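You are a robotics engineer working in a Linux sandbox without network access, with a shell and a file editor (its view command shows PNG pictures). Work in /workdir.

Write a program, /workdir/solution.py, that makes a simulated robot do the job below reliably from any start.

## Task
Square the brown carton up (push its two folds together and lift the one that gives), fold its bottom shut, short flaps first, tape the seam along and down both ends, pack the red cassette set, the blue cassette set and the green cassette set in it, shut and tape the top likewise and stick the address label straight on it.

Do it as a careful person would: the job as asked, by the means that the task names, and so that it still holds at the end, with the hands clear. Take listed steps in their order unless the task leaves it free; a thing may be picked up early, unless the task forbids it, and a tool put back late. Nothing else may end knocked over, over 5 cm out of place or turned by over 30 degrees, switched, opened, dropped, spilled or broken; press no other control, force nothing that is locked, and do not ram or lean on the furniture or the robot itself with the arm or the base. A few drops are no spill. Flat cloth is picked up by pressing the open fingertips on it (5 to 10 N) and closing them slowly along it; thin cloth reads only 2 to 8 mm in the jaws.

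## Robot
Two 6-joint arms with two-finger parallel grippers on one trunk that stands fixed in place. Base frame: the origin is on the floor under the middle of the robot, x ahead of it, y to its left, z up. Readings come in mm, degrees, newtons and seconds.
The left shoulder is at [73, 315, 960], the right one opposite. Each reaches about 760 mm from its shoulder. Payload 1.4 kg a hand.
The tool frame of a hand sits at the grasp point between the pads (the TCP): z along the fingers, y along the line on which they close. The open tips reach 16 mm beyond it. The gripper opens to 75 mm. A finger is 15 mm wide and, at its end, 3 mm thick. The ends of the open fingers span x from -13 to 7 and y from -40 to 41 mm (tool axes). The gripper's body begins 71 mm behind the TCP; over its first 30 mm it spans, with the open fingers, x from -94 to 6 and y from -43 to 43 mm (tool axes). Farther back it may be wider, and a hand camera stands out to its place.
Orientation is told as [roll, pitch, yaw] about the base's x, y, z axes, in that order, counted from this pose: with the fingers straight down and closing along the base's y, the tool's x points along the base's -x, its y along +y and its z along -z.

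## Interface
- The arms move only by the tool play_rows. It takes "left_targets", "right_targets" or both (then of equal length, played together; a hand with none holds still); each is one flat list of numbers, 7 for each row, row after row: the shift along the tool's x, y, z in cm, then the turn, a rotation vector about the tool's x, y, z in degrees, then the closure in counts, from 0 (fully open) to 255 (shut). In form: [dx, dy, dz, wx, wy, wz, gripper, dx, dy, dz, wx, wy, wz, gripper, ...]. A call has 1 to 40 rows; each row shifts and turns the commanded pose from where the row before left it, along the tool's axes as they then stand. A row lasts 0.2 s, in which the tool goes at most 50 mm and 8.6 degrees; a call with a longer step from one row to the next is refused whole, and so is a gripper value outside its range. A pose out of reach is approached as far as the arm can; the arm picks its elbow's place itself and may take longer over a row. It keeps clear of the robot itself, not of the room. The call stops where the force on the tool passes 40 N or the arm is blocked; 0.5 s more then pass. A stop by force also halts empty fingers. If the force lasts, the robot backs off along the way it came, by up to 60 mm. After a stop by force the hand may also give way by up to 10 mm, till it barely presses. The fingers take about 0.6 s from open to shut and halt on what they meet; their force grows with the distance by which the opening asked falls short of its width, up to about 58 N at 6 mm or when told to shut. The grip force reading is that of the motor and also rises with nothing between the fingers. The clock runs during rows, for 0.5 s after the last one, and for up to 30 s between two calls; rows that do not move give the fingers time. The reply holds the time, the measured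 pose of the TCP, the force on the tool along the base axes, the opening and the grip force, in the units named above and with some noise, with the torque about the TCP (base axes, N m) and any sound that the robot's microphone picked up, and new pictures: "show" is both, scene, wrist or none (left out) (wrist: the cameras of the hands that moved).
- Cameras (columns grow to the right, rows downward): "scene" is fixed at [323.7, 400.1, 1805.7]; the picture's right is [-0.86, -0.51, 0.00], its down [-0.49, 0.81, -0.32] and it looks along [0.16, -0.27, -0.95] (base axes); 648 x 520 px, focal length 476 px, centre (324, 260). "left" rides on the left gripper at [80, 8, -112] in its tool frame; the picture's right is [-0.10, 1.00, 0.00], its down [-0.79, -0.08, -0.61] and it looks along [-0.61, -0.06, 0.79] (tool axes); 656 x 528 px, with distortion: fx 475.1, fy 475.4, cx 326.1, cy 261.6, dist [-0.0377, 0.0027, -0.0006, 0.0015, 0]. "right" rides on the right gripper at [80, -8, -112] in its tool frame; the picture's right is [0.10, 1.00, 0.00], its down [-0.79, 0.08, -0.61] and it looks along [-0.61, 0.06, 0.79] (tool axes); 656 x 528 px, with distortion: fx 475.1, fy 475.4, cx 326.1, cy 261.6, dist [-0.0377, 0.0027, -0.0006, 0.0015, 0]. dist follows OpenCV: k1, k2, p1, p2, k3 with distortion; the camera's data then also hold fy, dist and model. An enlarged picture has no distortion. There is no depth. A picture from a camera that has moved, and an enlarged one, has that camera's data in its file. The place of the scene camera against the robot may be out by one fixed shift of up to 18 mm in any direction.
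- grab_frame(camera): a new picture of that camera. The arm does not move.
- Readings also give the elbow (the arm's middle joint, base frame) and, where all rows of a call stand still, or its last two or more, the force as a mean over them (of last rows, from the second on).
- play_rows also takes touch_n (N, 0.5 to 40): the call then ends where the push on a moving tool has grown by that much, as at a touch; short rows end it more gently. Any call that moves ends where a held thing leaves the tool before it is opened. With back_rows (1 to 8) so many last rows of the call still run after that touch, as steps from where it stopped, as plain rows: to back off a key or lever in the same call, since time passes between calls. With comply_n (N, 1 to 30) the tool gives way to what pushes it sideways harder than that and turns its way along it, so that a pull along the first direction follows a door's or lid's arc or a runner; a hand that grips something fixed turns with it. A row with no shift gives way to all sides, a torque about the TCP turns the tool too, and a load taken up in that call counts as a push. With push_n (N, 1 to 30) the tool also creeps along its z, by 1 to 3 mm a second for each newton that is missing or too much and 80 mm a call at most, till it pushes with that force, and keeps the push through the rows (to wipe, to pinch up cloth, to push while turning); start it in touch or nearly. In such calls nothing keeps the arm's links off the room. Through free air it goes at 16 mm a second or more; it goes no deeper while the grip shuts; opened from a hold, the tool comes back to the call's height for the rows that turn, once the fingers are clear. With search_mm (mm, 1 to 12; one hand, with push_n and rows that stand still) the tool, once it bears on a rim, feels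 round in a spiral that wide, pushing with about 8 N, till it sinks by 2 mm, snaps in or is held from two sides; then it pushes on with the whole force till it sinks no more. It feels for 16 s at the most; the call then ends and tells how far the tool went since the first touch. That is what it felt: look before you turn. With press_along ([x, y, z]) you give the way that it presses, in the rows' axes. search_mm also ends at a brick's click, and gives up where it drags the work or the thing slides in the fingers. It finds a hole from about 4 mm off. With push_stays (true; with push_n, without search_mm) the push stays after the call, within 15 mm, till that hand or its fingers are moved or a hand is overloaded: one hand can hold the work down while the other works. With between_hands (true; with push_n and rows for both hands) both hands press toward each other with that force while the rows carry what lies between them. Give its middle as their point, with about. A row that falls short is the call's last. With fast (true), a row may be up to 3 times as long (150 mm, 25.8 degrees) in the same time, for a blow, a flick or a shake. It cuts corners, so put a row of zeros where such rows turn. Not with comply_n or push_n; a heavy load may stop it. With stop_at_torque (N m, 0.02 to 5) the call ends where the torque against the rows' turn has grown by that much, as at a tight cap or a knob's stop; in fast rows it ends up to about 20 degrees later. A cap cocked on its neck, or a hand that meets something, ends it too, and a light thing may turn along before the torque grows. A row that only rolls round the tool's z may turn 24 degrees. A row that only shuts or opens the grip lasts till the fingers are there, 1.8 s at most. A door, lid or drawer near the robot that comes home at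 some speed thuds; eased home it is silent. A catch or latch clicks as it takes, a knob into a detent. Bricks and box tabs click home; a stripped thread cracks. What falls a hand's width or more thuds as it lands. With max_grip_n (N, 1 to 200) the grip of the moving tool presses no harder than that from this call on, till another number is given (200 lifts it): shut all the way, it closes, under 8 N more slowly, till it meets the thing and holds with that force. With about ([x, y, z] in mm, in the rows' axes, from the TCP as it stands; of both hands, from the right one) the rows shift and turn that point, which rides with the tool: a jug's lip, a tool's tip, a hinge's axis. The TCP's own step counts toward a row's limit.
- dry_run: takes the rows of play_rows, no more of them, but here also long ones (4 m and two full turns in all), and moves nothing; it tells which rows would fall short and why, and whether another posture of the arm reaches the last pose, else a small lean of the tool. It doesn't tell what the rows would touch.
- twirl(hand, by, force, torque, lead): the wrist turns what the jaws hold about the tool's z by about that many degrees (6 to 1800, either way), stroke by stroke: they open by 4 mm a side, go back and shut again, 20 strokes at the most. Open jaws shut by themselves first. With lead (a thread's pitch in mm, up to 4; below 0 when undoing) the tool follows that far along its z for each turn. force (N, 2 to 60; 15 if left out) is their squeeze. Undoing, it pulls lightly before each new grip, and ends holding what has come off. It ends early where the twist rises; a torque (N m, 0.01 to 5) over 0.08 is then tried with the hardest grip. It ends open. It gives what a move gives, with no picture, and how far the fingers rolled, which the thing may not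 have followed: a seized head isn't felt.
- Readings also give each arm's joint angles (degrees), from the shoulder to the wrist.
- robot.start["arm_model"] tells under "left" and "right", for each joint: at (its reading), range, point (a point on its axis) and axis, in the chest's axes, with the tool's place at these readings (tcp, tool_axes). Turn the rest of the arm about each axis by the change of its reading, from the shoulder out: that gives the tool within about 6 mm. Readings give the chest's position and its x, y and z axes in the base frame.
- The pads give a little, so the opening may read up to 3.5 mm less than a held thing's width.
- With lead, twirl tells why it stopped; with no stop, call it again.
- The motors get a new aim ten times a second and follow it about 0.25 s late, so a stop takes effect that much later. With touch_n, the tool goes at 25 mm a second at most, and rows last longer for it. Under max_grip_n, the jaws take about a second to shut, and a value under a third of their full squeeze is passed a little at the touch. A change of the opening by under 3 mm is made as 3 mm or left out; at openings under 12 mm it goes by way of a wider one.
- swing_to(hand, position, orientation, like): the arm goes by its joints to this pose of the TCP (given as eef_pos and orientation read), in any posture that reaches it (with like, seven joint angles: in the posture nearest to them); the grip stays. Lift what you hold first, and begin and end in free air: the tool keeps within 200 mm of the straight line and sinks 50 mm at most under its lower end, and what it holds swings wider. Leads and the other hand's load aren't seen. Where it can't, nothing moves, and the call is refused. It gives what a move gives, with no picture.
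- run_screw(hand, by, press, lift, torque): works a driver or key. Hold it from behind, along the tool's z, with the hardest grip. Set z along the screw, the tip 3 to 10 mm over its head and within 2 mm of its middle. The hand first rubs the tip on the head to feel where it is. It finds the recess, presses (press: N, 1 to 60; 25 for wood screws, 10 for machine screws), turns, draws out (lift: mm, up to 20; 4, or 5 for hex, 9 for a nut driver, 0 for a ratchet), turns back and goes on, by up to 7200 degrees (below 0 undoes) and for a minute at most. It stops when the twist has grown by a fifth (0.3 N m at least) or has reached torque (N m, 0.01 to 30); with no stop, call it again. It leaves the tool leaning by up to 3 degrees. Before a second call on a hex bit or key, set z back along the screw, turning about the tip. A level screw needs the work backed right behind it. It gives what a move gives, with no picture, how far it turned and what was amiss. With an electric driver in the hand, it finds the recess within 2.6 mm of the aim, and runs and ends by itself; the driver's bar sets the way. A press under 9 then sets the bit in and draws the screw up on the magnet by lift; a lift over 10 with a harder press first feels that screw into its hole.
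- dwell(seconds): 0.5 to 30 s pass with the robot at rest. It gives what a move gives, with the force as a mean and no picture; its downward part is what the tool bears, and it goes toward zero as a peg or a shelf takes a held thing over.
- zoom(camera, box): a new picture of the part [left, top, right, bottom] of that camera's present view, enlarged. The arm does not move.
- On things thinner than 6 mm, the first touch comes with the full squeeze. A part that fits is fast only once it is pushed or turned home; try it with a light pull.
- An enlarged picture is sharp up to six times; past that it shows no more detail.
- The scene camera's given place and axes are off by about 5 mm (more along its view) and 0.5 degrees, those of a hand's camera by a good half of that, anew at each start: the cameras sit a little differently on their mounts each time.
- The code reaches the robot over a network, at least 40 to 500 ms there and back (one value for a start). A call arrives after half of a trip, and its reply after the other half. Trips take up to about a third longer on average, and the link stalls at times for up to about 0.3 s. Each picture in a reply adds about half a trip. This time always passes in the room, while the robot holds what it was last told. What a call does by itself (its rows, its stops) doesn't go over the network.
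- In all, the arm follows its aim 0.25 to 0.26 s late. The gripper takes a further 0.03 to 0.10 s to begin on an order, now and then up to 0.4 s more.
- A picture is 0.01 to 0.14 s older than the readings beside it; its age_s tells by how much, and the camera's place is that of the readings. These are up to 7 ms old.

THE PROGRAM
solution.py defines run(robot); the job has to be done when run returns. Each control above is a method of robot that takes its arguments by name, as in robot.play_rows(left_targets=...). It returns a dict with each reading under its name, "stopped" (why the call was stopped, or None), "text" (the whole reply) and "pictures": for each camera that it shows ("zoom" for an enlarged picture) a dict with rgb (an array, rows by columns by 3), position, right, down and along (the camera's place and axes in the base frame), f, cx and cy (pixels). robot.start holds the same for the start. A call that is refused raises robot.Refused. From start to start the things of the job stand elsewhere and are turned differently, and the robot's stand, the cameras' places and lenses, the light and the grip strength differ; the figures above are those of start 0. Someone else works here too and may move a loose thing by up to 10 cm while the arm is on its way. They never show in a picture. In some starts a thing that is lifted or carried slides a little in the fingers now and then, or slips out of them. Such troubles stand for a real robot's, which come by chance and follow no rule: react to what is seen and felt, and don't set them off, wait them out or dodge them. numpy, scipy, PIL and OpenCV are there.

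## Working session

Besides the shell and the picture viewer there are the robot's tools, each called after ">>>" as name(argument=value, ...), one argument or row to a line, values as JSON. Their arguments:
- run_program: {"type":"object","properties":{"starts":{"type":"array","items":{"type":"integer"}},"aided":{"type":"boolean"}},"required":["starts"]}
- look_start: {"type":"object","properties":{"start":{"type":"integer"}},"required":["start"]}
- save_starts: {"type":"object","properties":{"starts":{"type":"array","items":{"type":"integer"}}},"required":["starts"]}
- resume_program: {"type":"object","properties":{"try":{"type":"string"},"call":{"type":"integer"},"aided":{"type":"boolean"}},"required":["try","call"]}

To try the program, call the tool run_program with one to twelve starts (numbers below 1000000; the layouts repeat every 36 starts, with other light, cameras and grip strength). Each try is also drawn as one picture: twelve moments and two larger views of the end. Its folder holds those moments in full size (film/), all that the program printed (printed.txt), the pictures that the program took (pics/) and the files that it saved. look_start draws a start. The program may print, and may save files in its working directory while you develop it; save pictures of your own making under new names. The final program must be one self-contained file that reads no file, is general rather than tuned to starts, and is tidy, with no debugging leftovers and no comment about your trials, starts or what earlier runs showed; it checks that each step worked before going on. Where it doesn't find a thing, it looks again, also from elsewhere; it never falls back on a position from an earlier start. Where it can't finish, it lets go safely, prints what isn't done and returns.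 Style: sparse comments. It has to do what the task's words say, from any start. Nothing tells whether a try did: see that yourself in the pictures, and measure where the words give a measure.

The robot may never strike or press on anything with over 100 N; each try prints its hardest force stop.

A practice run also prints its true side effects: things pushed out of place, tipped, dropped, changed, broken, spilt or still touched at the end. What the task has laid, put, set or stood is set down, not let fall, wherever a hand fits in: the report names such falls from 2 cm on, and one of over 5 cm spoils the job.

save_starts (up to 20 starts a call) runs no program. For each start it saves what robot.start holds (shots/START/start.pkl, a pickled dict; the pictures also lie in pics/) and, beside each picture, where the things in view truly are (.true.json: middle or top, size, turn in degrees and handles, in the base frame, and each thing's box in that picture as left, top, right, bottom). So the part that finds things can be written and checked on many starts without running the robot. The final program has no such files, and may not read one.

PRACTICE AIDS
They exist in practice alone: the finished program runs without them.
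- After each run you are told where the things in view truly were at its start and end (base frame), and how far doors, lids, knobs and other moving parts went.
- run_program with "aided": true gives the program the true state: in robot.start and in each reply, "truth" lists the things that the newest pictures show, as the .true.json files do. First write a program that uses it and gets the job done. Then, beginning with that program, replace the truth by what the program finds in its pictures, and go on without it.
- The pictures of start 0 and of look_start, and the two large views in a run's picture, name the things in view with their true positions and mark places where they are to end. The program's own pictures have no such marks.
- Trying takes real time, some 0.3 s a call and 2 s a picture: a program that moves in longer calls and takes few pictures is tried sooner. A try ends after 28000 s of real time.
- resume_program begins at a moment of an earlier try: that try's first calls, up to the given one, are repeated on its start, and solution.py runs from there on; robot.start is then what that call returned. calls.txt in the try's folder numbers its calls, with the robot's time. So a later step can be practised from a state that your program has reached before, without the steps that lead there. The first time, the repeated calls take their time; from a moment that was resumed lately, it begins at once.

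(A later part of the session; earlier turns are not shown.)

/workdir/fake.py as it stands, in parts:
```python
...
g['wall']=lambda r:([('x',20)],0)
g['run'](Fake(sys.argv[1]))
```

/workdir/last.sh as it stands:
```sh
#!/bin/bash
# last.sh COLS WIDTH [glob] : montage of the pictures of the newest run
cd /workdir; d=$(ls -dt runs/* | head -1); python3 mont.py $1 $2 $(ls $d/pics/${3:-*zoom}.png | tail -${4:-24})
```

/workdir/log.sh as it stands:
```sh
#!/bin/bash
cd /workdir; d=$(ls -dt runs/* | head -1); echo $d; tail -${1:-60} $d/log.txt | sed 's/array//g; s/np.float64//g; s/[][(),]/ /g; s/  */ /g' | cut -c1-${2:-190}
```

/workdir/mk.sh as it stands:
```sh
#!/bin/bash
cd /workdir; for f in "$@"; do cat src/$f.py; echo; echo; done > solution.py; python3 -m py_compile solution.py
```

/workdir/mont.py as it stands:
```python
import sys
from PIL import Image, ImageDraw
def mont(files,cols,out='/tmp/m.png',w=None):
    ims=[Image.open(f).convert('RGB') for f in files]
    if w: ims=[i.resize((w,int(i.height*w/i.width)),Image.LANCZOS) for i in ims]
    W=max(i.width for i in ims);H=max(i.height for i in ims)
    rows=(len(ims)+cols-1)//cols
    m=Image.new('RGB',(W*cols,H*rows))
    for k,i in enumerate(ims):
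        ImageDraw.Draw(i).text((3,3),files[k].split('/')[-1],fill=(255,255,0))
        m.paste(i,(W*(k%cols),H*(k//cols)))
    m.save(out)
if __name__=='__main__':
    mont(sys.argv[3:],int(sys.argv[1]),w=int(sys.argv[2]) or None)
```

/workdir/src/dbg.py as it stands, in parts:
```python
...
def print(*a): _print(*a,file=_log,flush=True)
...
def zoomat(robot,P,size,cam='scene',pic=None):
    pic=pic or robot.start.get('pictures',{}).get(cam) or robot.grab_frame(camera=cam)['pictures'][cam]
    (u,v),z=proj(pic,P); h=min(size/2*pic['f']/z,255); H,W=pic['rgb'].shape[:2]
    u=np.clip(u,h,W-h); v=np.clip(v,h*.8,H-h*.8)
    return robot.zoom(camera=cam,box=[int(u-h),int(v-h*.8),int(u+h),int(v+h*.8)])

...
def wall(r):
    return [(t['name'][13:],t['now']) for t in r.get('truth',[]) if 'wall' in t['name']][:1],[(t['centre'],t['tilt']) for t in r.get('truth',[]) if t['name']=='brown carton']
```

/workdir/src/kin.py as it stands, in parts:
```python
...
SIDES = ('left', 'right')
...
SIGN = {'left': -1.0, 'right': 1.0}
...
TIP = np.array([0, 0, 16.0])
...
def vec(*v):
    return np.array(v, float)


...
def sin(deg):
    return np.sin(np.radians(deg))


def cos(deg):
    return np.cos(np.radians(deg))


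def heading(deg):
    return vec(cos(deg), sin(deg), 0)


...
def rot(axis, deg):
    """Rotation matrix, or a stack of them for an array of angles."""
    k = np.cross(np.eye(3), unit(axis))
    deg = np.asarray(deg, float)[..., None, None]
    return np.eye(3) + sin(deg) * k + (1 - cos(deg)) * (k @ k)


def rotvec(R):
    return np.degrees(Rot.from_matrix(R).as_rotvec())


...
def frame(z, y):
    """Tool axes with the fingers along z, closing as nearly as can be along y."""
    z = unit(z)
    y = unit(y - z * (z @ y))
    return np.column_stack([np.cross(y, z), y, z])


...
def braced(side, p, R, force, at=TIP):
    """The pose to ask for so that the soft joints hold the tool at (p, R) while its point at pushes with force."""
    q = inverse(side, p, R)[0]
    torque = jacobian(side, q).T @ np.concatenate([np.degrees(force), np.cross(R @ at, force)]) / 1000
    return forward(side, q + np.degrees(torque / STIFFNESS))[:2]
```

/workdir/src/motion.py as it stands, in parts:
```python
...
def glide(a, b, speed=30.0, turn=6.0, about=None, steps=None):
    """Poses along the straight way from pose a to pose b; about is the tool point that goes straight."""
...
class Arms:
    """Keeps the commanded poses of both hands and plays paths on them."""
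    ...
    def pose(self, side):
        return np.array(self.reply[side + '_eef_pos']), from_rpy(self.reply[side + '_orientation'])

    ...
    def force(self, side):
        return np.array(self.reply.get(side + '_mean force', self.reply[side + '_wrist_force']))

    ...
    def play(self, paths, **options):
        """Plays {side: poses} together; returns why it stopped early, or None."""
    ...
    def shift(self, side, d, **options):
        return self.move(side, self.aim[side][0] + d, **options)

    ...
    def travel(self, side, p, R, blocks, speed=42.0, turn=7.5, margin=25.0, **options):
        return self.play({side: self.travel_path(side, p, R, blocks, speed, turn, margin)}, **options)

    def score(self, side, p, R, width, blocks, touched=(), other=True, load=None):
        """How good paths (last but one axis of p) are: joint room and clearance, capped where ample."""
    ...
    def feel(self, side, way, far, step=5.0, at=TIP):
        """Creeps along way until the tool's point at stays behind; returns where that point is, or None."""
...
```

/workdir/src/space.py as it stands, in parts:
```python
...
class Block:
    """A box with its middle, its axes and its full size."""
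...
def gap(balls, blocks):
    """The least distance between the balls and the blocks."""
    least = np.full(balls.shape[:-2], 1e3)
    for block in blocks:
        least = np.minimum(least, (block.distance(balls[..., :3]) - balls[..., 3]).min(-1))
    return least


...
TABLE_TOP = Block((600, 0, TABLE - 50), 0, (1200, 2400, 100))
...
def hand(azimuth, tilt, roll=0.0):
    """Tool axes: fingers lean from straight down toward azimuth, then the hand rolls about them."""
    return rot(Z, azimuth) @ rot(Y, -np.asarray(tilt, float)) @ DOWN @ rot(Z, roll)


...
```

>>> run_program(
  starts=[13],
  aided=true,
)

```text
start 13: the program ran to its end; ended at 44 s after 25 calls; force stops 0; side effects: post carton is still touched; post carton right is still touched; post carton left is still touched; picture: runs/019_start13/film.png
truly, at the start (base frame, mm): brown carton middle [487.0, 71.0, 742.0], turned -88.0 degrees; cassette set middle [334.0, 405.0, 776.0], turned -81.0 degrees; brown carton inside top [444.0, 70.0, 813.0], turned -88.0 degrees; cassette set middle [346.0, 212.0, 776.0], turned 174.0 degrees; cassette set middle [508.0, 344.0, 776.0], turned -116.0 degrees; address label middle [305.0, -424.0, 815.0], turned -71.0 degrees; brown carton back bottom flap middle [408.0, -72.0, 751.0], turned to 0.0 degrees (shut 90.0, open 0.0); brown carton front bottom flap middle [403.0, 68.0, 742.0], turned to 0.0 degrees (shut 90.0, open 0.0); brown carton left bottom flap middle [406.0, 98.0, 748.0], turned to 0.0 degrees (shut 90.0, open 0.0); brown carton back wall middle [492.0, -68.0, 751.0], turned to 178.0 degrees (shut 90.0, open 0.0); brown carton left wall middle [485.0, 102.0, 748.0], turned to 2.0 degrees (shut 90.0, open 0.0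); brown carton back top flap middle [576.0, -65.0, 751.0], turned to 0.0 degrees (shut 90.0, open 0.0); brown carton front top flap middle [570.0, 75.0, 742.0], turned to 0.0 degrees (shut 90.0, open 0.0); brown carton left top flap middle [565.0, 105.0, 748.0], turned to 0.0 degrees (shut 90.0, open 0.0); label feeder middle [330.0, -416.0, 777.0], turned -71.0 degrees
truly, at the end (base frame, mm): brown carton middle [493.0, 70.0, 760.0], turned -89.0 degrees; cassette set middle [334.0, 405.0, 776.0], turned -81.0 degrees; brown carton inside top [452.0, 64.0, 832.0], turned -89.0 degrees; cassette set middle [346.0, 212.0, 776.0], turned 174.0 degrees; cassette set middle [508.0, 344.0, 776.0], turned -116.0 degrees; brown carton left wall middle [492.0, 100.0, 769.0], turned to 2.0 degrees (shut 90.0, open 0.0); brown carton right wall middle [495.0, -100.0, 749.0], turned to 2.0 degrees (shut 90.0, open 0.0); brown carton right bottom flap middle [415.0, -100.0, 750.0], turned to -0.0 degrees (shut 90.0, open 0.0); brown carton back wall middle [494.0, -70.0, 758.0], turned to 178.0 degrees (shut 90.0, open 0.0); brown carton left bottom flap middle [413.0, 99.0, 770.0], turned to 0.0 degrees (shut 90.0, open 0.0); brown carton left top flap middle [572.0, 101.0, 768.0], turned to 0.0 degrees (shut 90.0, open 0.0); brown carton back bottom flap middle [411.0, -71.0, 759.0], turned to 0.0 degrees (shut 90.0, open 0.0); brown carton front bottom flap middle [409.0, 69.0, 761.0], turned to -0.0 degrees (shut 90.0, open 0.0); brown carton front top flap middle [577.0, 71.0, 760.0], turned to -0.0 degrees (shut 90.0, open 0.0); brown carton back top flap middle [578.0, -69.0, 757.0], turned to 0.0 degrees (shut 90.0, open 0.0); label feeder middle [330.0, -416.0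, 777.0], turned -71.0 degrees
truly, parts that move: brown carton back bottom flap turns from 90 (shut) to 0 (open) degrees: 0 at the start, 0 to 0 on the way, 0 at the end; brown carton front bottom flap turns from 90 (shut) to 0 (open) degrees: 0 at the start, 0 to 0 on the way, -0 at the end; brown carton left bottom flap turns from 90 (shut) to 0 (open) degrees: 0 at the start, 0 to 0 on the way, 0 at the end; brown carton back wall turns from 90 (shut) to 0 (open) degrees: 178 at the start, 178 to 178 on the way, 178 at the end; brown carton left wall turns from 90 (shut) to 0 (open) degrees: 2 at the start, 2 to 2 on the way, 2 at the end; brown carton back top flap turns from 90 (shut) to 0 (open) degrees: 0 at the start, 0 to 0 on the way, 0 at the end; brown carton front top flap turns from 90 (shut) to 0 (open) degrees: 0 at the start, 0 to 0 on the way, -0 at the end; brown carton left top flap turns from 90 (shut) to 0 (open) degrees: 0 at the start, 0 to 0 on the way, 0 at the end
```

```bash
cd /workdir; ./log.sh 36
```

```text
runs/019_start13
-0.33036608954935215 -1. -0. 0.3 
 -0. 1. 0. 
 -0.3 -0. -1. 
 l t 3.6 p 479.5 188.7 767.6 e 0.7 0.6 2.2 re 0.2 0.1 0.1 F -0.7 0.7 1.3 T -0.01 0.02 -0.02 op 0.0 
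 l t 6.6 p 479.2 188.2 757.1 e 0.4 0.1 6.7 re 0.2 0.3 0.1 F -2.4 0.7 12.9 T 0.03 0.1 -0.01 op 0.0 
 r t 10.2 p 491.2 -190.3 766.4 e -0.8 -0. 1.9 re -0.4 0.2 -0.5 F 0. -0.2 0.2 T 0.03 0.07 0.0 op 0.0 
 r t 13.2 p 489.5 -189.3 757.4 e -2.5 1. 7.9 re 0.6 0.9 -0.3 F -2.6 -3.9 13. T -0.02 0.06 0.01 op 0.0 
 'left wall' 2.0 487.0 71.0 742.0 0 -1.6 0.8 0.4 0.3 3.2 0.7 0 1. -6.6 8.9 0.7 -12.8 0.3 -2 
 'left wall' 2.0 487.0 71.0 742.0 0 -0. 5. 2.5 1.8 -5.2 1.4 -1 -1.2 -6.5 2.4 -0.9 3.1 2.2 0 
 0 7 'left wall' 2.0 487.0 71.0 742.0 0 -1.8 6. 0.8 1.7 -5.3 1.5 -1 -0.7 -6.2 0.9 -0.9 3.0 2.2 0 
psi 10
 7 16 'left wall' 2.0 488.0 71.0 758.0 4 1. 13.5 -0.1 3.4 -8.3 0.5 -2 0.3 -12.7 1.6 -1.2 5.2 1.8 1 
psi 6
 7 16 'left wall' 2.0 487.0 71.0 757.0 4 1.1 10.8 -0.3 1.7 -7.1 -0.5 -1 0.7 -12.9 2.2 -1.2 5.2 1.8 1 
psi 2
 7 16 'left wall' 2.0 487.0 70.0 759.0 4 -0.8 11.3 0.1 1.8 -7.4 1.3 -1 0.3 -12.4 2.5 -1.2 5.2 1.8 1 
psi -2
 7 16 'left wall' 2.0 486.0 71.0 759.0 4 0.9 11.1 0.1 0.2 -7.0 0.8 -1 0.1 -12.2 2.6 -1.2 5.2 1.8 1 
psi -6
 7 16 'left wall' 2.0 485.0 71.0 759.0 4 1.3 10.4 -0.3 -1.0 -6.6 0.5 0 0.1 -12.2 2.5 -1.2 5.3 1.8 1 
psi -10
 7 16 'left wall' 2.0 485.0 70.0 760.0 4 0.3 10.6 -0.2 -2.0 -6.2 1.5 -1 0. -12.5 2.3 -1.2 5.3 1.8 1 
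psi -10
 7 24 'left wall' 2.0 487.0 70.0 760.0 5 -0.1 17.9 0.9 0.4 -9.1 2.4 -1 -1.4 -19.1 -0.1 -1.3 8.3 2.7 2 
psi -6
 7 24 'left wall' 2.0 490.0 70.0 762.0 5 -1.6 20.3 0.9 4.3 -10.0 5.0 -3 -1.1 -19.6 0.6 -1.3 8.2 2.7 2 
psi -2
 7 24 'left wall' 2.0 490.0 70.0 761.0 5 0.2 20.2 0.3 5.4 -10.5 4.1 -2 -0.9 -19.6 0.6 -1.3 8.2 2.7 2 
psi 2
 7 24 'left wall' 2.0 490.0 70.0 760.0 5 0.4 19.9 0.6 5.6 -10.9 3.0 -2 -1.1 -19.8 1. -1.4 8.2 2.7 2 
psi 6
 7 24 'left wall' 2.0 492.0 70.0 761.0 5 -1.3 20.5 1.3 7.9 -11.4 4.1 -2 -1.1 -19.6 0.4 -1.4 8.2 2.7 2 
psi 10
 7 24 'left wall' 2.0 493.0 70.0 760.0 5 -1.5 21.1 1.4 9.5 -11.6 3.9 -3 -0.5 -19.8 1. -1.4 8.2 2.7 2 
```

```bash
cd /workdir; cat > src/x1.py <<'E'
OB=[Block((334,405,776),-81,(112,37,72)),Block((346,212,776),174,(112,37,72)),Block((508,344,776),-116,(112,37,72)),Block((325,-416,777),-71,(120,140,76)),Block((570,-400,769),-79,(307,125,58)),Block((850,50,873),-94,(420,193,265))]
def run(robot):
    a=Arms(robot)
    c=vec(487,71,740); u=heading(-88); v=np.cross(Z,u)
    RL=rot(u,15)@frame(-Z,-v); RR=rot(u,15)@frame(-Z,v)
    if RL[0,2]<0: RL=rot(u,-30)@RL; RR=rot(u,-30)@RR
    if RL[:,0]@u<0: RL,RR=RR,RL
    sg=np.sign((rot(v,10)@u)[2])
    L=lambda al: rot(v,sg*al)@RL
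    R_=lambda be: rot(v,-sg*be)@RR
    a.closure={s:255 for s in SIDES}; tip={}
    for s,t,R in(('left',c-u*120,RL),('right',c+u*260,RR)):
        p=t-R@TIP
        a.travel(s,p+Z*50,R,OB+[TABLE_TOP]); a.shift(s,-Z*40,speed=15)
        tip[s]=a.feel(s,-Z,25)
        tip[s]=t if tip[s] is None else tip[s]+Z*1
    def go(spec,steps=4,rest=1,look=True,tag=''):
        paths={}
        for s,(t,R,F) in spec.items():
            g=braced(s,t-R@TIP,R,F); paths[s]=glide(a.aim[s],g,steps=steps,about=TIP)+[g]*rest
        a.play(paths,**({'show':'scene'} if look else {}))
        if look: print(tag,wall(a.reply)[0][0][1],wall(a.reply)[1],*[(round(a.force(s)@u),(a.pose(s)[0]+a.pose(s)[1]@TIP-t).round().tolist(),int(rotvec(a.pose(s)[1]@R.T)@v)) for s,(t,R,F) in spec.items()],a.reply['stopped'] or '')
    tl=tip['left']+u*17; tr=tip['right']-u*17
    def at(h,F,al,be,**k):
        go({'left':(tl+Z*h+u*F*.35,L(al),u*F),'right':(tr-u*F*.35,R_(be),-u*F)},tag=(al,be,F),**k)
        w=wall(a.reply)[0][0][1]; return min(w,180-w)
    for be in (0,-7,7,14):
        for al in (0,-7,7,14):
            at(0,0,al,be,look=False); at(0,6,al,be,look=False); at(20,6,al,be,look=False)
            for F in (12,18,24):
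                if at(20,F,al,be)>3.5: break
            at(20,6,al,be,look=False); at(0,6,al,be,look=False)
E
./mk.sh kin space motion dbg x1; python3 fake.py 13
```

```text
(no output)
```

>>> run_program(
  starts=[13],
  aided=true,
)

```text
start 13: the program ran to its end; ended at 223 s after 138 calls; force stops 0; side effects: post carton left is still touched; picture: runs/020_start13/film.png
truly, at the start (base frame, mm): brown carton middle [487.0, 71.0, 742.0], turned -88.0 degrees; cassette set middle [334.0, 405.0, 776.0], turned -81.0 degrees; brown carton inside top [444.0, 70.0, 813.0], turned -88.0 degrees; cassette set middle [346.0, 212.0, 776.0], turned 174.0 degrees; cassette set middle [508.0, 344.0, 776.0], turned -116.0 degrees; address label middle [305.0, -424.0, 815.0], turned -71.0 degrees; brown carton back bottom flap middle [408.0, -72.0, 751.0], turned to 0.0 degrees (shut 90.0, open 0.0); brown carton front bottom flap middle [403.0, 68.0, 742.0], turned to 0.0 degrees (shut 90.0, open 0.0); brown carton left bottom flap middle [406.0, 98.0, 748.0], turned to 0.0 degrees (shut 90.0, open 0.0); brown carton back wall middle [492.0, -68.0, 751.0], turned to 178.0 degrees (shut 90.0, open 0.0); brown carton left wall middle [485.0, 102.0, 748.0], turned to 2.0 degrees (shut 90.0, open 0.0); brown carton back top flap middle [576.0, -65.0, 751.0], turned to 0.0 degrees (shut 90.0, open 0.0); brown carton front top flap middle [570.0, 75.0, 742.0], turned to 0.0 degrees (shut 90.0, open 0.0); brown carton left top flap middle [565.0, 105.0, 748.0], turned to 0.0 degrees (shut 90.0, open 0.0); label feeder middle [330.0, -416.0, 777.0], turned -71.0 degrees
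truly, at the end (base frame, mm): brown carton middle [503.0, 153.0, 742.0], turned -83.0 degrees; cassette set middle [334.0, 405.0, 776.0], turned -81.0 degrees; brown carton inside top [461.0, 148.0, 813.0], turned -83.0 degrees; cassette set middle [340.0, 243.0, 776.0], turned -160.0 degrees; cassette set middle [508.0, 344.0, 776.0], turned -116.0 degrees; address label middle [305.0, -424.0, 815.0], turned -71.0 degrees; brown carton left wall middle [499.0, 183.0, 748.0], turned to 2.0 degrees (shut 90.0, open 0.0); brown carton left bottom flap middle [420.0, 173.0, 748.0], turned to 0.1 degrees (shut 90.0, open 0.0); brown carton front bottom flap middle [420.0, 142.0, 742.0], turned to 0.1 degrees (shut 90.0, open 0.0); brown carton left top flap middle [578.0, 193.0, 748.0], turned to -0.0 degrees (shut 90.0, open 0.0); brown carton front top flap middle [586.0, 164.0, 742.0], turned to 0.3 degrees (shut 90.0, open 0.0); brown carton right wall middle [525.0, -16.0, 744.0], turned to 2.0 degrees (shut 90.0, open 0.0); brown carton back wall middle [521.0, 14.0, 751.0], turned to 178.0 degrees (shut 90.0, open 0.0); brown carton back bottom flap middle [438.0, 4.0, 751.0], turned to 0.0 degrees (shut 90.0, open 0.0); brown carton back top flap middle [604.0, 25.0, 751.0], turned to -0.5 degrees (shut 90.0, open 0.0); label feeder middle [330.0, -416.0, 777.0], turned -71.0 degrees
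truly, parts that move: brown carton back bottom flap turns from 90 (shut) to 0 (open) degrees: 0 at the start, 0 to 0 on the way, 0 at the end; brown carton front bottom flap turns from 90 (shut) to 0 (open) degrees: 0 at the start, 0 to 0.1 on the way, 0.1 at the end; brown carton left bottom flap turns from 90 (shut) to 0 (open) degrees: 0 at the start, 0 to 0.1 on the way, 0.1 at the end; brown carton back wall turns from 90 (shut) to 0 (open) degrees: 178 at the start, 174.2 to 178 on the way, 178 at the end; brown carton left wall turns from 90 (shut) to 0 (open) degrees: 2 at the start, 2 to 5.8 on the way, 2 at the end; brown carton back top flap turns from 90 (shut) to 0 (open) degrees: 0 at the start, -0.5 to 0 on the way, -0.5 at the end; brown carton front top flap turns from 90 (shut) to 0 (open) degrees: 0 at the start, 0 to 0.4 on the way, 0.3 at the end; brown carton left top flap turns from 90 (shut) to 0 (open) degrees: 0 at the start, 0 to 0 on the way, -0 at the end
```

```bash
cd /workdir; ./log.sh 50 | sed 's/\.0 / /g'
```

```text
runs/020_start13
 0 0 12 2 486 75 753 3 -13 -0 4 -2 0 11 0 3 2 1 
 0 0 18 2 487 75 753 3 -19 1 3 -0 0 20 0 4 3 1 
 0 0 24 5.8 489 75 749 4 -24 2 3 1 0 26 0 4 3 1 
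 -7 0 12 2 489 74 754 3 -14 1 3 1 0 13 0 3 2 1 
 -7 0 18 2 489 74 754 3 -19 2 3 1 0 19 0 4 2 1 
 -7 0 24 2 489 74 754 3 -26 3 2 2 0 27 -0 4 3 1 
 7 0 12 2 490 74 752 2 -13 2 3 -1 0 13 1 3 2 1 
 7 0 18 2 491 74 752 3 -18 3 3 0 0 20 0 4 2 1 
 7 0 24 2 491 74 753 3 -26 3 3 1 0 26 0 4 3 1 
 14 0 12 2 489 74 754 3 -12 1 3 1 0 13 1 3 2 0 
 14 0 18 2 490 74 754 3 -20 3 2 2 0 21 1 3 2 0 
 14 0 24 2 493 74 756 3 -26 7 2 4 0 27 0 3 3 1 
 0 -7 12 2 489 73 750 2 -12 0 1 0 0 12 0 1 2 0 
 0 -7 18 2 490 73 751 2 -18 1 1 1 0 20 1 2 2 0 
 0 -7 24 2 491 73 752 3 -23 4 1 3 0 23 0 2 2 0 
 -7 -7 12 2 489 110 742 0 0 5 -37 9 -9 0 3 36 8 8 
 -7 -7 18 2 491 132 742 0 -1 8 -57 17 -13 1 2 55 13 13 
 -7 -7 24 2 492 136 742 0 0 9 -75 26 -18 0 3 75 23 18 
 7 -7 12 2 496 141 742 0 -1 -0 -32 14 -8 0 3 38 8 8 
 7 -7 18 2 496 141 742 0 1 -1 -47 23 -12 0 4 57 15 13 
 7 -7 24 2 496 141 742 0 -1 0 -63 34 -16 0 3 75 22 18 
 14 -7 12 2 496 141 742 0 0 -2 -28 16 -7 1 2 37 8 8 
 14 -7 18 2 496 141 742 0 1 -4 -43 25 -11 0 4 56 15 13 
 14 -7 24 2 496 141 742 0 0 -5 -56 35 -15 1 4 75 22 18 
 0 7 12 2 496 141 742 0 -1 5 -34 13 -8 0 -1 32 13 8 
 0 7 18 2 496 141 742 0 0 4 -52 21 -13 0 -4 48 20 12 
 0 7 24 2 496 141 742 0 -1 4 -69 30 -17 0 -7 63 29 16 
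 -7 7 12 2 496 141 742 0 0 5 -37 10 -9 1 -0 32 13 8 
 -7 7 18 2 496 141 742 0 0 9 -55 18 -13 0 -4 48 20 12 
 -7 7 24 2 496 141 742 0 0 10 -75 27 -18 1 -6 63 29 16 
 7 7 12 2 498 144 742 0 -1 -0 -32 15 -8 -1 -2 31 12 8 
 7 7 18 2 498 144 742 0 0 2 -47 24 -12 0 -4 48 20 12 
 7 7 24 2 498 144 742 0 0 -1 -64 34 -16 1 -7 62 29 16 
 14 7 12 2 499 148 742 0 -1 -2 -27 16 -7 0 -3 31 11 8 
 14 7 18 2 499 148 742 0 1 -2 -42 26 -11 0 -5 47 20 12 
 14 7 24 2 499 148 742 0 1 -5 -55 36 -15 1 -8 62 29 16 
 0 14 12 2 499 148 742 0 -1 4 -34 13 -8 0 -5 28 12 7 
 0 14 18 2 499 148 742 0 0 6 -51 23 -13 0 -7 43 22 11 
 0 14 24 2 499 148 742 0 1 4 -68 31 -17 -1 -11 55 31 15 
 -7 14 12 2 499 148 742 0 0 5 -35 10 -8 1 -4 28 14 7 
 -7 14 18 2 499 148 742 0 0 8 -55 17 -13 0 -6 42 23 11 
 -7 14 24 2 499 148 742 0 -1 9 -74 26 -18 0 -10 56 31 15 
 7 14 12 2 501 153 742 0 0 0 -31 15 -8 0 -3 30 13 7 
 7 14 18 2 501 153 742 0 0 0 -48 24 -12 -1 -7 42 22 11 
 7 14 24 2 501 153 742 0 0 -1 -63 33 -16 0 -10 56 32 15 
 14 14 12 2 503 153 742 0 0 -2 -27 16 -7 1 -4 28 13 7 
 14 14 18 2 503 153 742 0 1 -4 -41 25 -11 1 -7 42 21 11 
 14 14 24 2 503 153 742 0 -1 -6 -55 35 -15 0 -10 55 31 15 
```

```bash
cd /workdir
cat > src/x1.py <<'E'
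OB=[Block((334,405,776),-81,(112,37,72)),Block((346,212,776),174,(112,37,72)),Block((508,344,776),-116,(112,37,72)),Block((325,-416,777),-71,(120,140,76)),Block((570,-400,769),-79,(307,125,58)),Block((850,50,873),-94,(420,193,265)),Block((489,1,746),-88,(340,240,14))]
def run(robot):
    a=Arms(robot)
    c=vec(487,71,740); u=heading(-88); v=np.cross(Z,u)
    for s,T,azs in(('left',c-u*100-v*44+Z*4,(-10,-20,-30)),('right',c+u*240-v*44+Z*9,(5,10,20)),('right',c+u*240-v*44+Z*9,(60,70,80)),('left',c-u*100-v*44+Z*4,(-70,-80,-90,-100))):
        best=None
        for az in azs:
          for el in(15,20,25,30,35,40,50):
            for d in(170,210,250,300,350):
              for off in(0,10,20):
                R=hand(az,90-(el+off)-37.6,180) ; 
                cam=T-d*(heading(az)*cos(el)-Z*sin(el))
                for R in (hand(az,90-(el+off)-37.6,180),hand(az,90-(el+off)+37.6,0)):
                    p=cam-R@vec(80,-8*SIGN[s],-112)
                    sc=a.score(s,p[None,None],R[None,None],75,OB+[TABLE_TOP])[0]
                    if sc>6 and (best is None or el+d/20<best[0]): best=(el+d/20,p,R,az,el,d,off)
        if best is None: print('none'); continue
        print(s,best[3:])
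        a.travel(s,best[1],best[2],OB+[TABLE_TOP],show='wrist')
        pic=a.reply['pictures'][s]
        zoomat(robot,T,60,s,pic)
E
./mk.sh kin space motion dbg x1; sed -i "s/^g\['run'\]/g['zoomat']=lambda *a,**k:None\ng['run']/" fake.py; time python3 fake.py 13; cat log.txt
```

```text
left (-10, 30, 210, 20)
right (5, 30, 170, 20)
right (60, 25, 250, 20)
left (-70, 25, 170, 20)
real	0m6.181s
user	0m6.081s
sys	0m0.116s
```

```bash
cd /workdir; python3 - <<'E'
s=open('/workdir/src/x1.py').read()
s=s.replace("for R in (hand(az,90-(el+off)-37.6,180),hand(az,90-(el+off)+37.6,0)):","for R in (hand(az,90-(el-off)-37.6,0),):").replace("for off in(0,10,20)","for off in(8,15,22)").replace("el in(15,","el in(10,15,")
open('/workdir/src/x1.py','w').write(s)
E
./mk.sh kin space motion dbg x1; python3 fake.py 13; cat log.txt
```

```text
left (-30, 20, 250, 15)
right (5, 10, 170, 15)
right (80, 10, 170, 8)
left (-80, 10, 250, 8)
```

>>> run_program(
  starts=[13],
)

```text
start 13: the program ran to its end; ended at 21 s after 8 calls; force stops 0; side effects: none; picture: runs/021_start13/film.png
truly, at the start (base frame, mm): brown carton middle [487.0, 71.0, 742.0], turned -88.0 degrees; cassette set middle [334.0, 405.0, 776.0], turned -81.0 degrees; brown carton inside top [444.0, 70.0, 813.0], turned -88.0 degrees; cassette set middle [346.0, 212.0, 776.0], turned 174.0 degrees; cassette set middle [508.0, 344.0, 776.0], turned -116.0 degrees; address label middle [305.0, -424.0, 815.0], turned -71.0 degrees; brown carton back bottom flap middle [408.0, -72.0, 751.0], turned to 0.0 degrees (shut 90.0, open 0.0); brown carton front bottom flap middle [403.0, 68.0, 742.0], turned to 0.0 degrees (shut 90.0, open 0.0); brown carton left bottom flap middle [406.0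, 98.0, 748.0], turned to 0.0 degrees (shut 90.0, open 0.0); brown carton back wall middle [492.0, -68.0, 751.0], turned to 178.0 degrees (shut 90.0, open 0.0); brown carton left wall middle [485.0, 102.0, 748.0], turned to 2.0 degrees (shut 90.0, open 0.0); brown carton back top flap middle [576.0, -65.0, 751.0], turned to 0.0 degrees (shut 90.0, open 0.0); brown carton front top flap middle [570.0, 75.0, 742.0], turned to 0.0 degrees (shut 90.0, open 0.0); brown carton left top flap middle [565.0, 105.0, 748.0], turned to 0.0 degrees (shut 90.0, open 0.0); label feeder middle [330.0, -416.0, 777.0], turned -71.0 degrees
truly, at the end (base frame, mm): brown carton middle [487.0, 71.0, 742.0], turned -88.0 degrees; cassette set middle [334.0, 405.0, 776.0], turned -81.0 degrees; brown carton inside top [444.0, 70.0, 813.0], turned -88.0 degrees; cassette set middle [346.0, 212.0, 776.0], turned 174.0 degrees; cassette set middle [508.0, 344.0, 776.0], turned -116.0 degrees; address label middle [305.0, -424.0, 815.0], turned -71.0 degrees; brown carton right bottom flap middle [413.0, -102.0, 744.0], turned to -0.0 degrees (shut 90.0, open 0.0); brown carton right wall middle [493.0, -99.0, 744.0], turned to 2.0 degrees (shut 90.0, open 0.0); brown carton back bottom flap middle [408.0, -72.0, 751.0], turned to 0.0 degrees (shut 90.0, open 0.0); brown carton back wall middle [492.0, -68.0, 751.0], turned to 178.0 degrees (shut 90.0, open 0.0); brown carton right top flap middle [573.0, -95.0, 744.0], turned to -0.0 degrees (shut 90.0, open 0.0); brown carton left bottom flap middle [406.0, 98.0, 748.0], turned to 0.0 degrees (shut 90.0, open 0.0); brown carton left wall middle [485.0, 102.0, 748.0], turned to 2.0 degrees (shut 90.0, open 0.0); brown carton back top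 flap middle [576.0, -65.0, 751.0], turned to 0.0 degrees (shut 90.0, open 0.0); brown carton front bottom flap middle [403.0, 68.0, 742.0], turned to 0.0 degrees (shut 90.0, open 0.0); brown carton left top flap middle [565.0, 105.0, 748.0], turned to 0.0 degrees (shut 90.0, open 0.0)
truly, parts that move: brown carton back bottom flap turns from 90 (shut) to 0 (open) degrees: 0 at the start, 0 to 0 on the way, 0 at the end; brown carton front bottom flap turns from 90 (shut) to 0 (open) degrees: 0 at the start, 0 to 0 on the way, 0 at the end; brown carton left bottom flap turns from 90 (shut) to 0 (open) degrees: 0 at the start, 0 to 0 on the way, 0 at the end; brown carton back wall turns from 90 (shut) to 0 (open) degrees: 178 at the start, 178 to 178 on the way, 178 at the end; brown carton left wall turns from 90 (shut) to 0 (open) degrees: 2 at the start, 2 to 2 on the way, 2 at the end; brown carton back top flap turns from 90 (shut) to 0 (open) degrees: 0 at the start, 0 to 0 on the way, 0 at the end; brown carton front top flap turns from 90 (shut) to 0 (open) degrees: 0 at the start, 0 to 0 on the way, 0 at the end; brown carton left top flap turns from 90 (shut) to 0 (open) degrees: 0 at the start, 0 to 0 on the way, 0 at the end
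```

```bash
cd /workdir; ./last.sh 2 600
```

```text
(no output)
```

View /tmp/m.png

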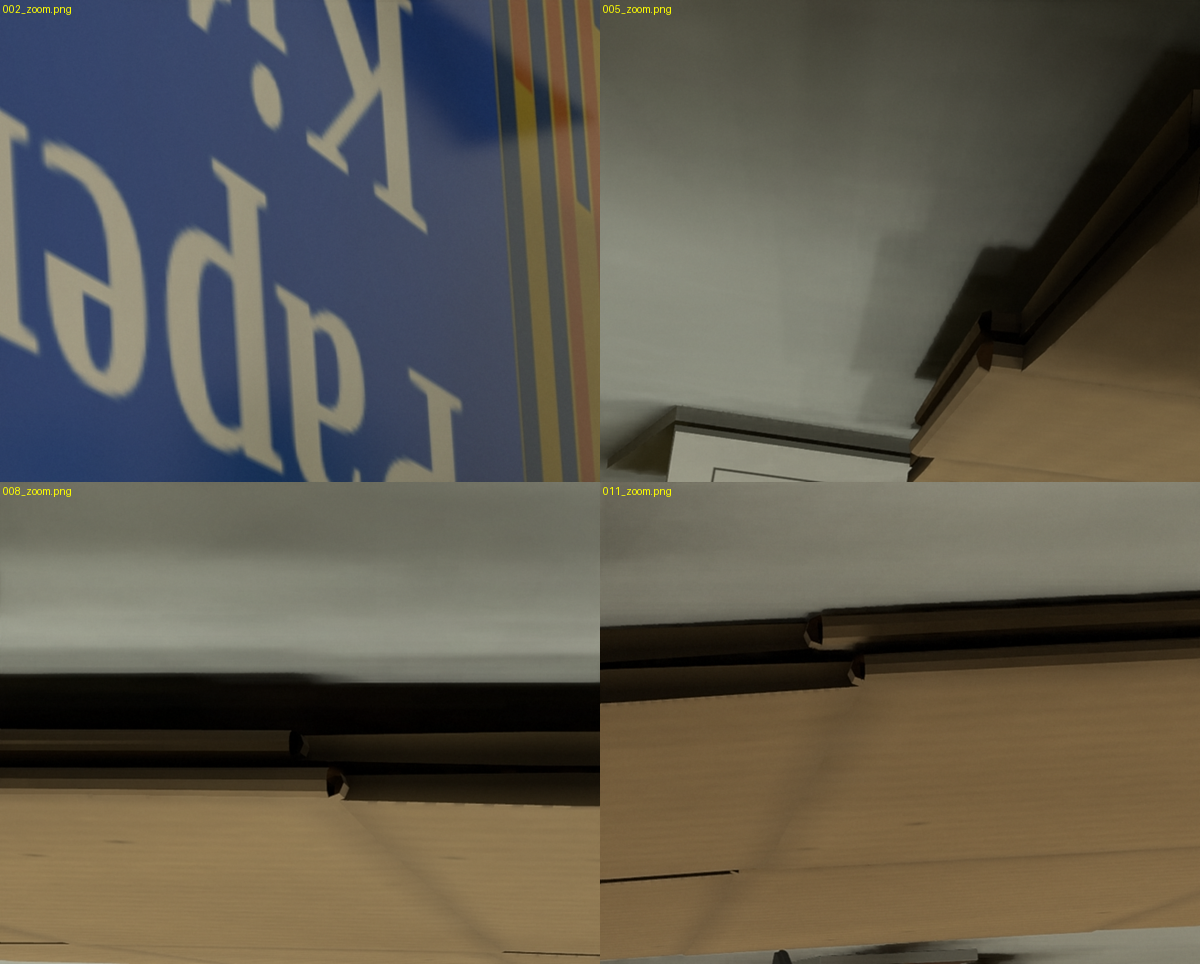

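```bash
cd /workdir; python3 - <<'E'
from PIL import Image
import numpy as np
im=Image.open('runs/021_start13/pics/005_zoom.png').convert('RGB').crop((320,280,520,480)).rotate(180).resize((600,600),Image.BICUBIC)
im2=Image.open('runs/021_start13/pics/011_zoom.png').convert('RGB').crop((170,100,370,300)).rotate(180).resize((600,600),Image.BICUBIC)
a=np.hstack([np.array(im),np.array(im2)])/255.
Image.fromarray((a**0.55*255).astype('uint8')).save('/tmp/m.png')
E
```

```text
(no output)
```

View /tmp/m.png

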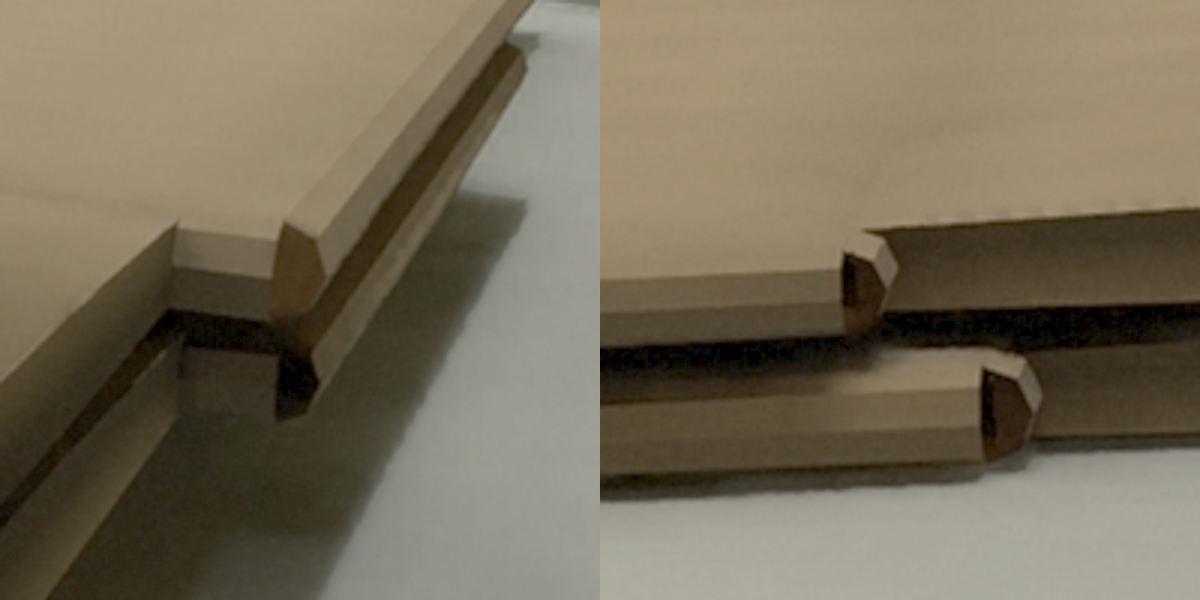

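```bash
cd /workdir
cat > src/x1.py <<'E'
OB=[Block((334,405,776),-81,(112,37,72)),Block((346,212,776),174,(112,37,72)),Block((508,344,776),-116,(112,37,72)),Block((325,-416,777),-71,(120,140,76)),Block((570,-400,769),-79,(307,125,58)),Block((850,50,873),-94,(420,193,265))]
def run(robot):
    a=Arms(robot)
    c=vec(487,71,740); u=heading(-88); v=np.cross(Z,u)
    RL=rot(u,15)@frame(-Z,-v); RR=rot(u,15)@frame(-Z,v); ts=1
    if RL[0,2]<0: RL=rot(u,-30)@RL; RR=rot(u,-30)@RR; ts=-1
    if RL[:,0]@u<0: RL,RR=RR,RL
    sg=np.sign((rot(v,10)@u)[2])
    L=lambda al,t=0: rot(v,sg*al)@rot(u,ts*t)@RL
    R_=lambda be: rot(v,-sg*be)@RR
    a.closure={s:255 for s in SIDES}; tip={}
    for s,t,R in(('left',c-u*120,RL),('right',c+u*260,RR)):
        p=t-R@TIP
        a.travel(s,p+Z*50,R,OB+[TABLE_TOP]); a.shift(s,-Z*40,speed=15)
        tip[s]=a.feel(s,-Z,25)
        tip[s]=t if tip[s] is None else tip[s]+Z*1
    def go(spec,steps=4,rest=1,look=True,tag=''):
        paths={}
        for s,(t,R,F) in spec.items():
            g=braced(s,t-R@TIP,R,F); paths[s]=glide(a.aim[s],g,steps=steps,about=TIP)+[g]*rest
        a.play(paths,**({'show':'scene'} if look else {}))
        if look: print(tag,wall(a.reply)[0][0][1],wall(a.reply)[1],*[(a.force(s).round(),(a.pose(s)[0]+a.pose(s)[1]@TIP-t).round().tolist(),int(rotvec(a.pose(s)[1]@R.T)@v)) for s,(t,R,F) in spec.items()],a.reply['stopped'] or '')
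        w=wall(a.reply)[0][0][1] if look else 0; return min(w,180-w)
    tl=tip['left']+u*17; tr=tip['right']-u*17
    def at(h,F,al,be,**k):
        return go({'left':(tl+Z*h+u*F*.35,L(al),u*F),'right':(tr-u*F*.35,R_(be),-u*F)},tag=(al,be,F),**k)
    at(0,0,0,0,look=False); at(0,6,0,0,look=False); at(20,6,0,0,look=False); at(20,18,0,0,look=False)
    for h,F,al,be in((20,24,0,0),(14,25,0,0),(26,25,0,0),(20,25,2,2),(20,25,-2,2),(20,25,2,-2),(20,27,0,0)):
        if at(h,F,al,be)>3.5: break
    else: return
    D=tl+u*206
    def arc(th,F,**k):
        r=-u*cos(th)+Z*sin(th)
        return go({'left':(D+r*206,L(-np.interp(th,[10,70],[0,38]),np.interp(th,[15,70],[0,38])),-r*F),'right':(tr,R_(np.interp(th,[30,80],[0,42])),-u*F*cos(th))},tag=(th,F),steps=6,**k)
    for th,F in((12,14),(20,10),(30,8),(40,6),(40,2),(40,-3),(40,-8),(40,0),(40,5),(55,5),(70,4),(80,4),(80,0),(80,-4),(65,-4),(50,-4),(35,-4)):
        arc(th,F)
        if (th,F)==(80,4): zoomat(robot,c+u*170+Z*80,500)
        if a.reply['stopped']: break
    zoomat(robot,c+u*120+Z*80,500)
E
./mk.sh kin space motion dbg x1; python3 fake.py 13
```

```text
(no output)
```

```bash
cd /workdir; sed -i 's/(40,6),(40,2),(40,-3),(40,-8),(40,0),(40,5),(55,5),(70,4),(80,4),(80,0),(80,-4),(65,-4),(50,-4),(35,-4)/(40,6),(55,5),(70,4),(80,4),(80,1),(70,0),(60,-1),(50,-2),(35,-3)/' src/x1.py; ./mk.sh kin space motion dbg x1; python3 fake.py 13
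```

```text
(no output)
```

>>> run_program(
  starts=[13],
  aided=true,
)

```text
start 13: the program ran to its end; ended at 32 s after 20 calls; force stops 0; side effects: none; picture: runs/022_start13/film.png
truly, at the start (base frame, mm): brown carton middle [487.0, 71.0, 742.0], turned -88.0 degrees; cassette set middle [334.0, 405.0, 776.0], turned -81.0 degrees; brown carton inside top [444.0, 70.0, 813.0], turned -88.0 degrees; cassette set middle [346.0, 212.0, 776.0], turned 174.0 degrees; cassette set middle [508.0, 344.0, 776.0], turned -116.0 degrees; address label middle [305.0, -424.0, 815.0], turned -71.0 degrees; brown carton back bottom flap middle [408.0, -72.0, 751.0], turned to 0.0 degrees (shut 90.0, open 0.0); brown carton front bottom flap middle [403.0, 68.0, 742.0], turned to 0.0 degrees (shut 90.0, open 0.0); brown carton left bottom flap middle [406.0, 98.0, 748.0], turned to 0.0 degrees (shut 90.0, open 0.0); brown carton back wall middle [492.0, -68.0, 751.0], turned to 178.0 degrees (shut 90.0, open 0.0); brown carton left wall middle [485.0, 102.0, 748.0], turned to 2.0 degrees (shut 90.0, open 0.0); brown carton back top flap middle [576.0, -65.0, 751.0], turned to 0.0 degrees (shut 90.0, open 0.0); brown carton front top flap middle [570.0, 75.0, 742.0], turned to 0.0 degrees (shut 90.0, open 0.0); brown carton left top flap middle [565.0, 105.0, 748.0], turned to 0.0 degrees (shut 90.0, open 0.0); label feeder middle [330.0, -416.0, 777.0], turned -71.0 degrees
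truly, at the end (base frame, mm): brown carton middle [485.0, 115.0, 742.0], turned -85.0 degrees; cassette set middle [334.0, 405.0, 776.0], turned -81.0 degrees; brown carton inside top [443.0, 111.0, 813.0], turned -85.0 degrees; cassette set middle [345.0, 221.0, 776.0], turned -177.0 degrees; cassette set middle [508.0, 344.0, 776.0], turned -116.0 degrees; brown carton back wall middle [497.0, -24.0, 751.0], turned to 178.0 degrees (shut 90.0, open 0.0); brown carton left wall middle [482.0, 145.0, 748.0], turned to 2.0 degrees (shut 90.0, open 0.0); brown carton back bottom flap middle [414.0, -32.0, 751.0], turned to 0.0 degrees (shut 90.0, open 0.0); brown carton front bottom flap middle [401.0, 108.0, 742.0], turned to 0.0 degrees (shut 90.0, open 0.0); brown carton left bottom flap middle [403.0, 138.0, 748.0], turned to 0.0 degrees (shut 90.0, open 0.0); brown carton front top flap middle [568.0, 122.0, 742.0], turned to -0.0 degrees (shut 90.0, open 0.0); brown carton left top flap middle [562.0, 152.0, 748.0], turned to 0.0 degrees (shut 90.0, open 0.0); brown carton back top flap middle [581.0, -17.0, 751.0], turned to 0.0 degrees (shut 90.0, open 0.0); leaflet middle [754.0, -14.0, 873.0], turned -98.0 degrees; label feeder middle [330.0, -416.0, 777.0], turned -71.0 degrees; red tape gun middle [538.0, -452.0, 769.0], turned -99.0 degrees
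truly, parts that move: brown carton back bottom flap turns from 90 (shut) to 0 (open) degrees: 0 at the start, 0 to 0 on the way, 0 at the end; brown carton front bottom flap turns from 90 (shut) to 0 (open) degrees: 0 at the start, 0 to 0 on the way, 0 at the end; brown carton left bottom flap turns from 90 (shut) to 0 (open) degrees: 0 at the start, 0 to 0 on the way, 0 at the end; brown carton back wall turns from 90 (shut) to 0 (open) degrees: 178 at the start, 178 to 178 on the way, 178 at the end; brown carton left wall turns from 90 (shut) to 0 (open) degrees: 2 at the start, 2 to 2 on the way, 2 at the end; brown carton back top flap turns from 90 (shut) to 0 (open) degrees: 0 at the start, 0 to 0 on the way, 0 at the end; brown carton front top flap turns from 90 (shut) to 0 (open) degrees: 0 at the start, 0 to 0 on the way, -0 at the end; brown carton left top flap turns from 90 (shut) to 0 (open) degrees: 0 at the start, 0 to 0 on the way, 0 at the end
```

```bash
cd /workdir; ./log.sh 50 | sed 's/\.0 / /g'
```

```text
runs/022_start13
 0 0 24 2 485 115 742 0 0. -1. -0. 6 -70 30 -17 -1. -1. -0. -4 70 28 17 
 0 0 25 2 485 115 742 0 -1. 1. 1. 6 -73 32 -18 -0. -0. 0. -3 72 30 18 
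 0 0 25 2 485 115 742 0 0. -0. -1. 6 -73 30 -18 -1. -0. 0. -3 72 30 18 
 2 2 25 2 485 115 742 0 1. -0. 1. 5 -71 35 -18 0. 1. -0. -5 71 31 18 
 -2 2 25 2 485 115 742 0 0. 0. -0. 7 -76 34 -19 0. 0. 0. -5 70 31 18 
 2 -2 25 2 485 115 742 0 -0. 0. 0. 5 -71 34 -18 1. -0. 0. -2 75 30 19 
 0 0 27 178 485 115 742 0 0. -0. -1. 4 -80 36 -20 0. 1. 0. -4 78 33 19 
```

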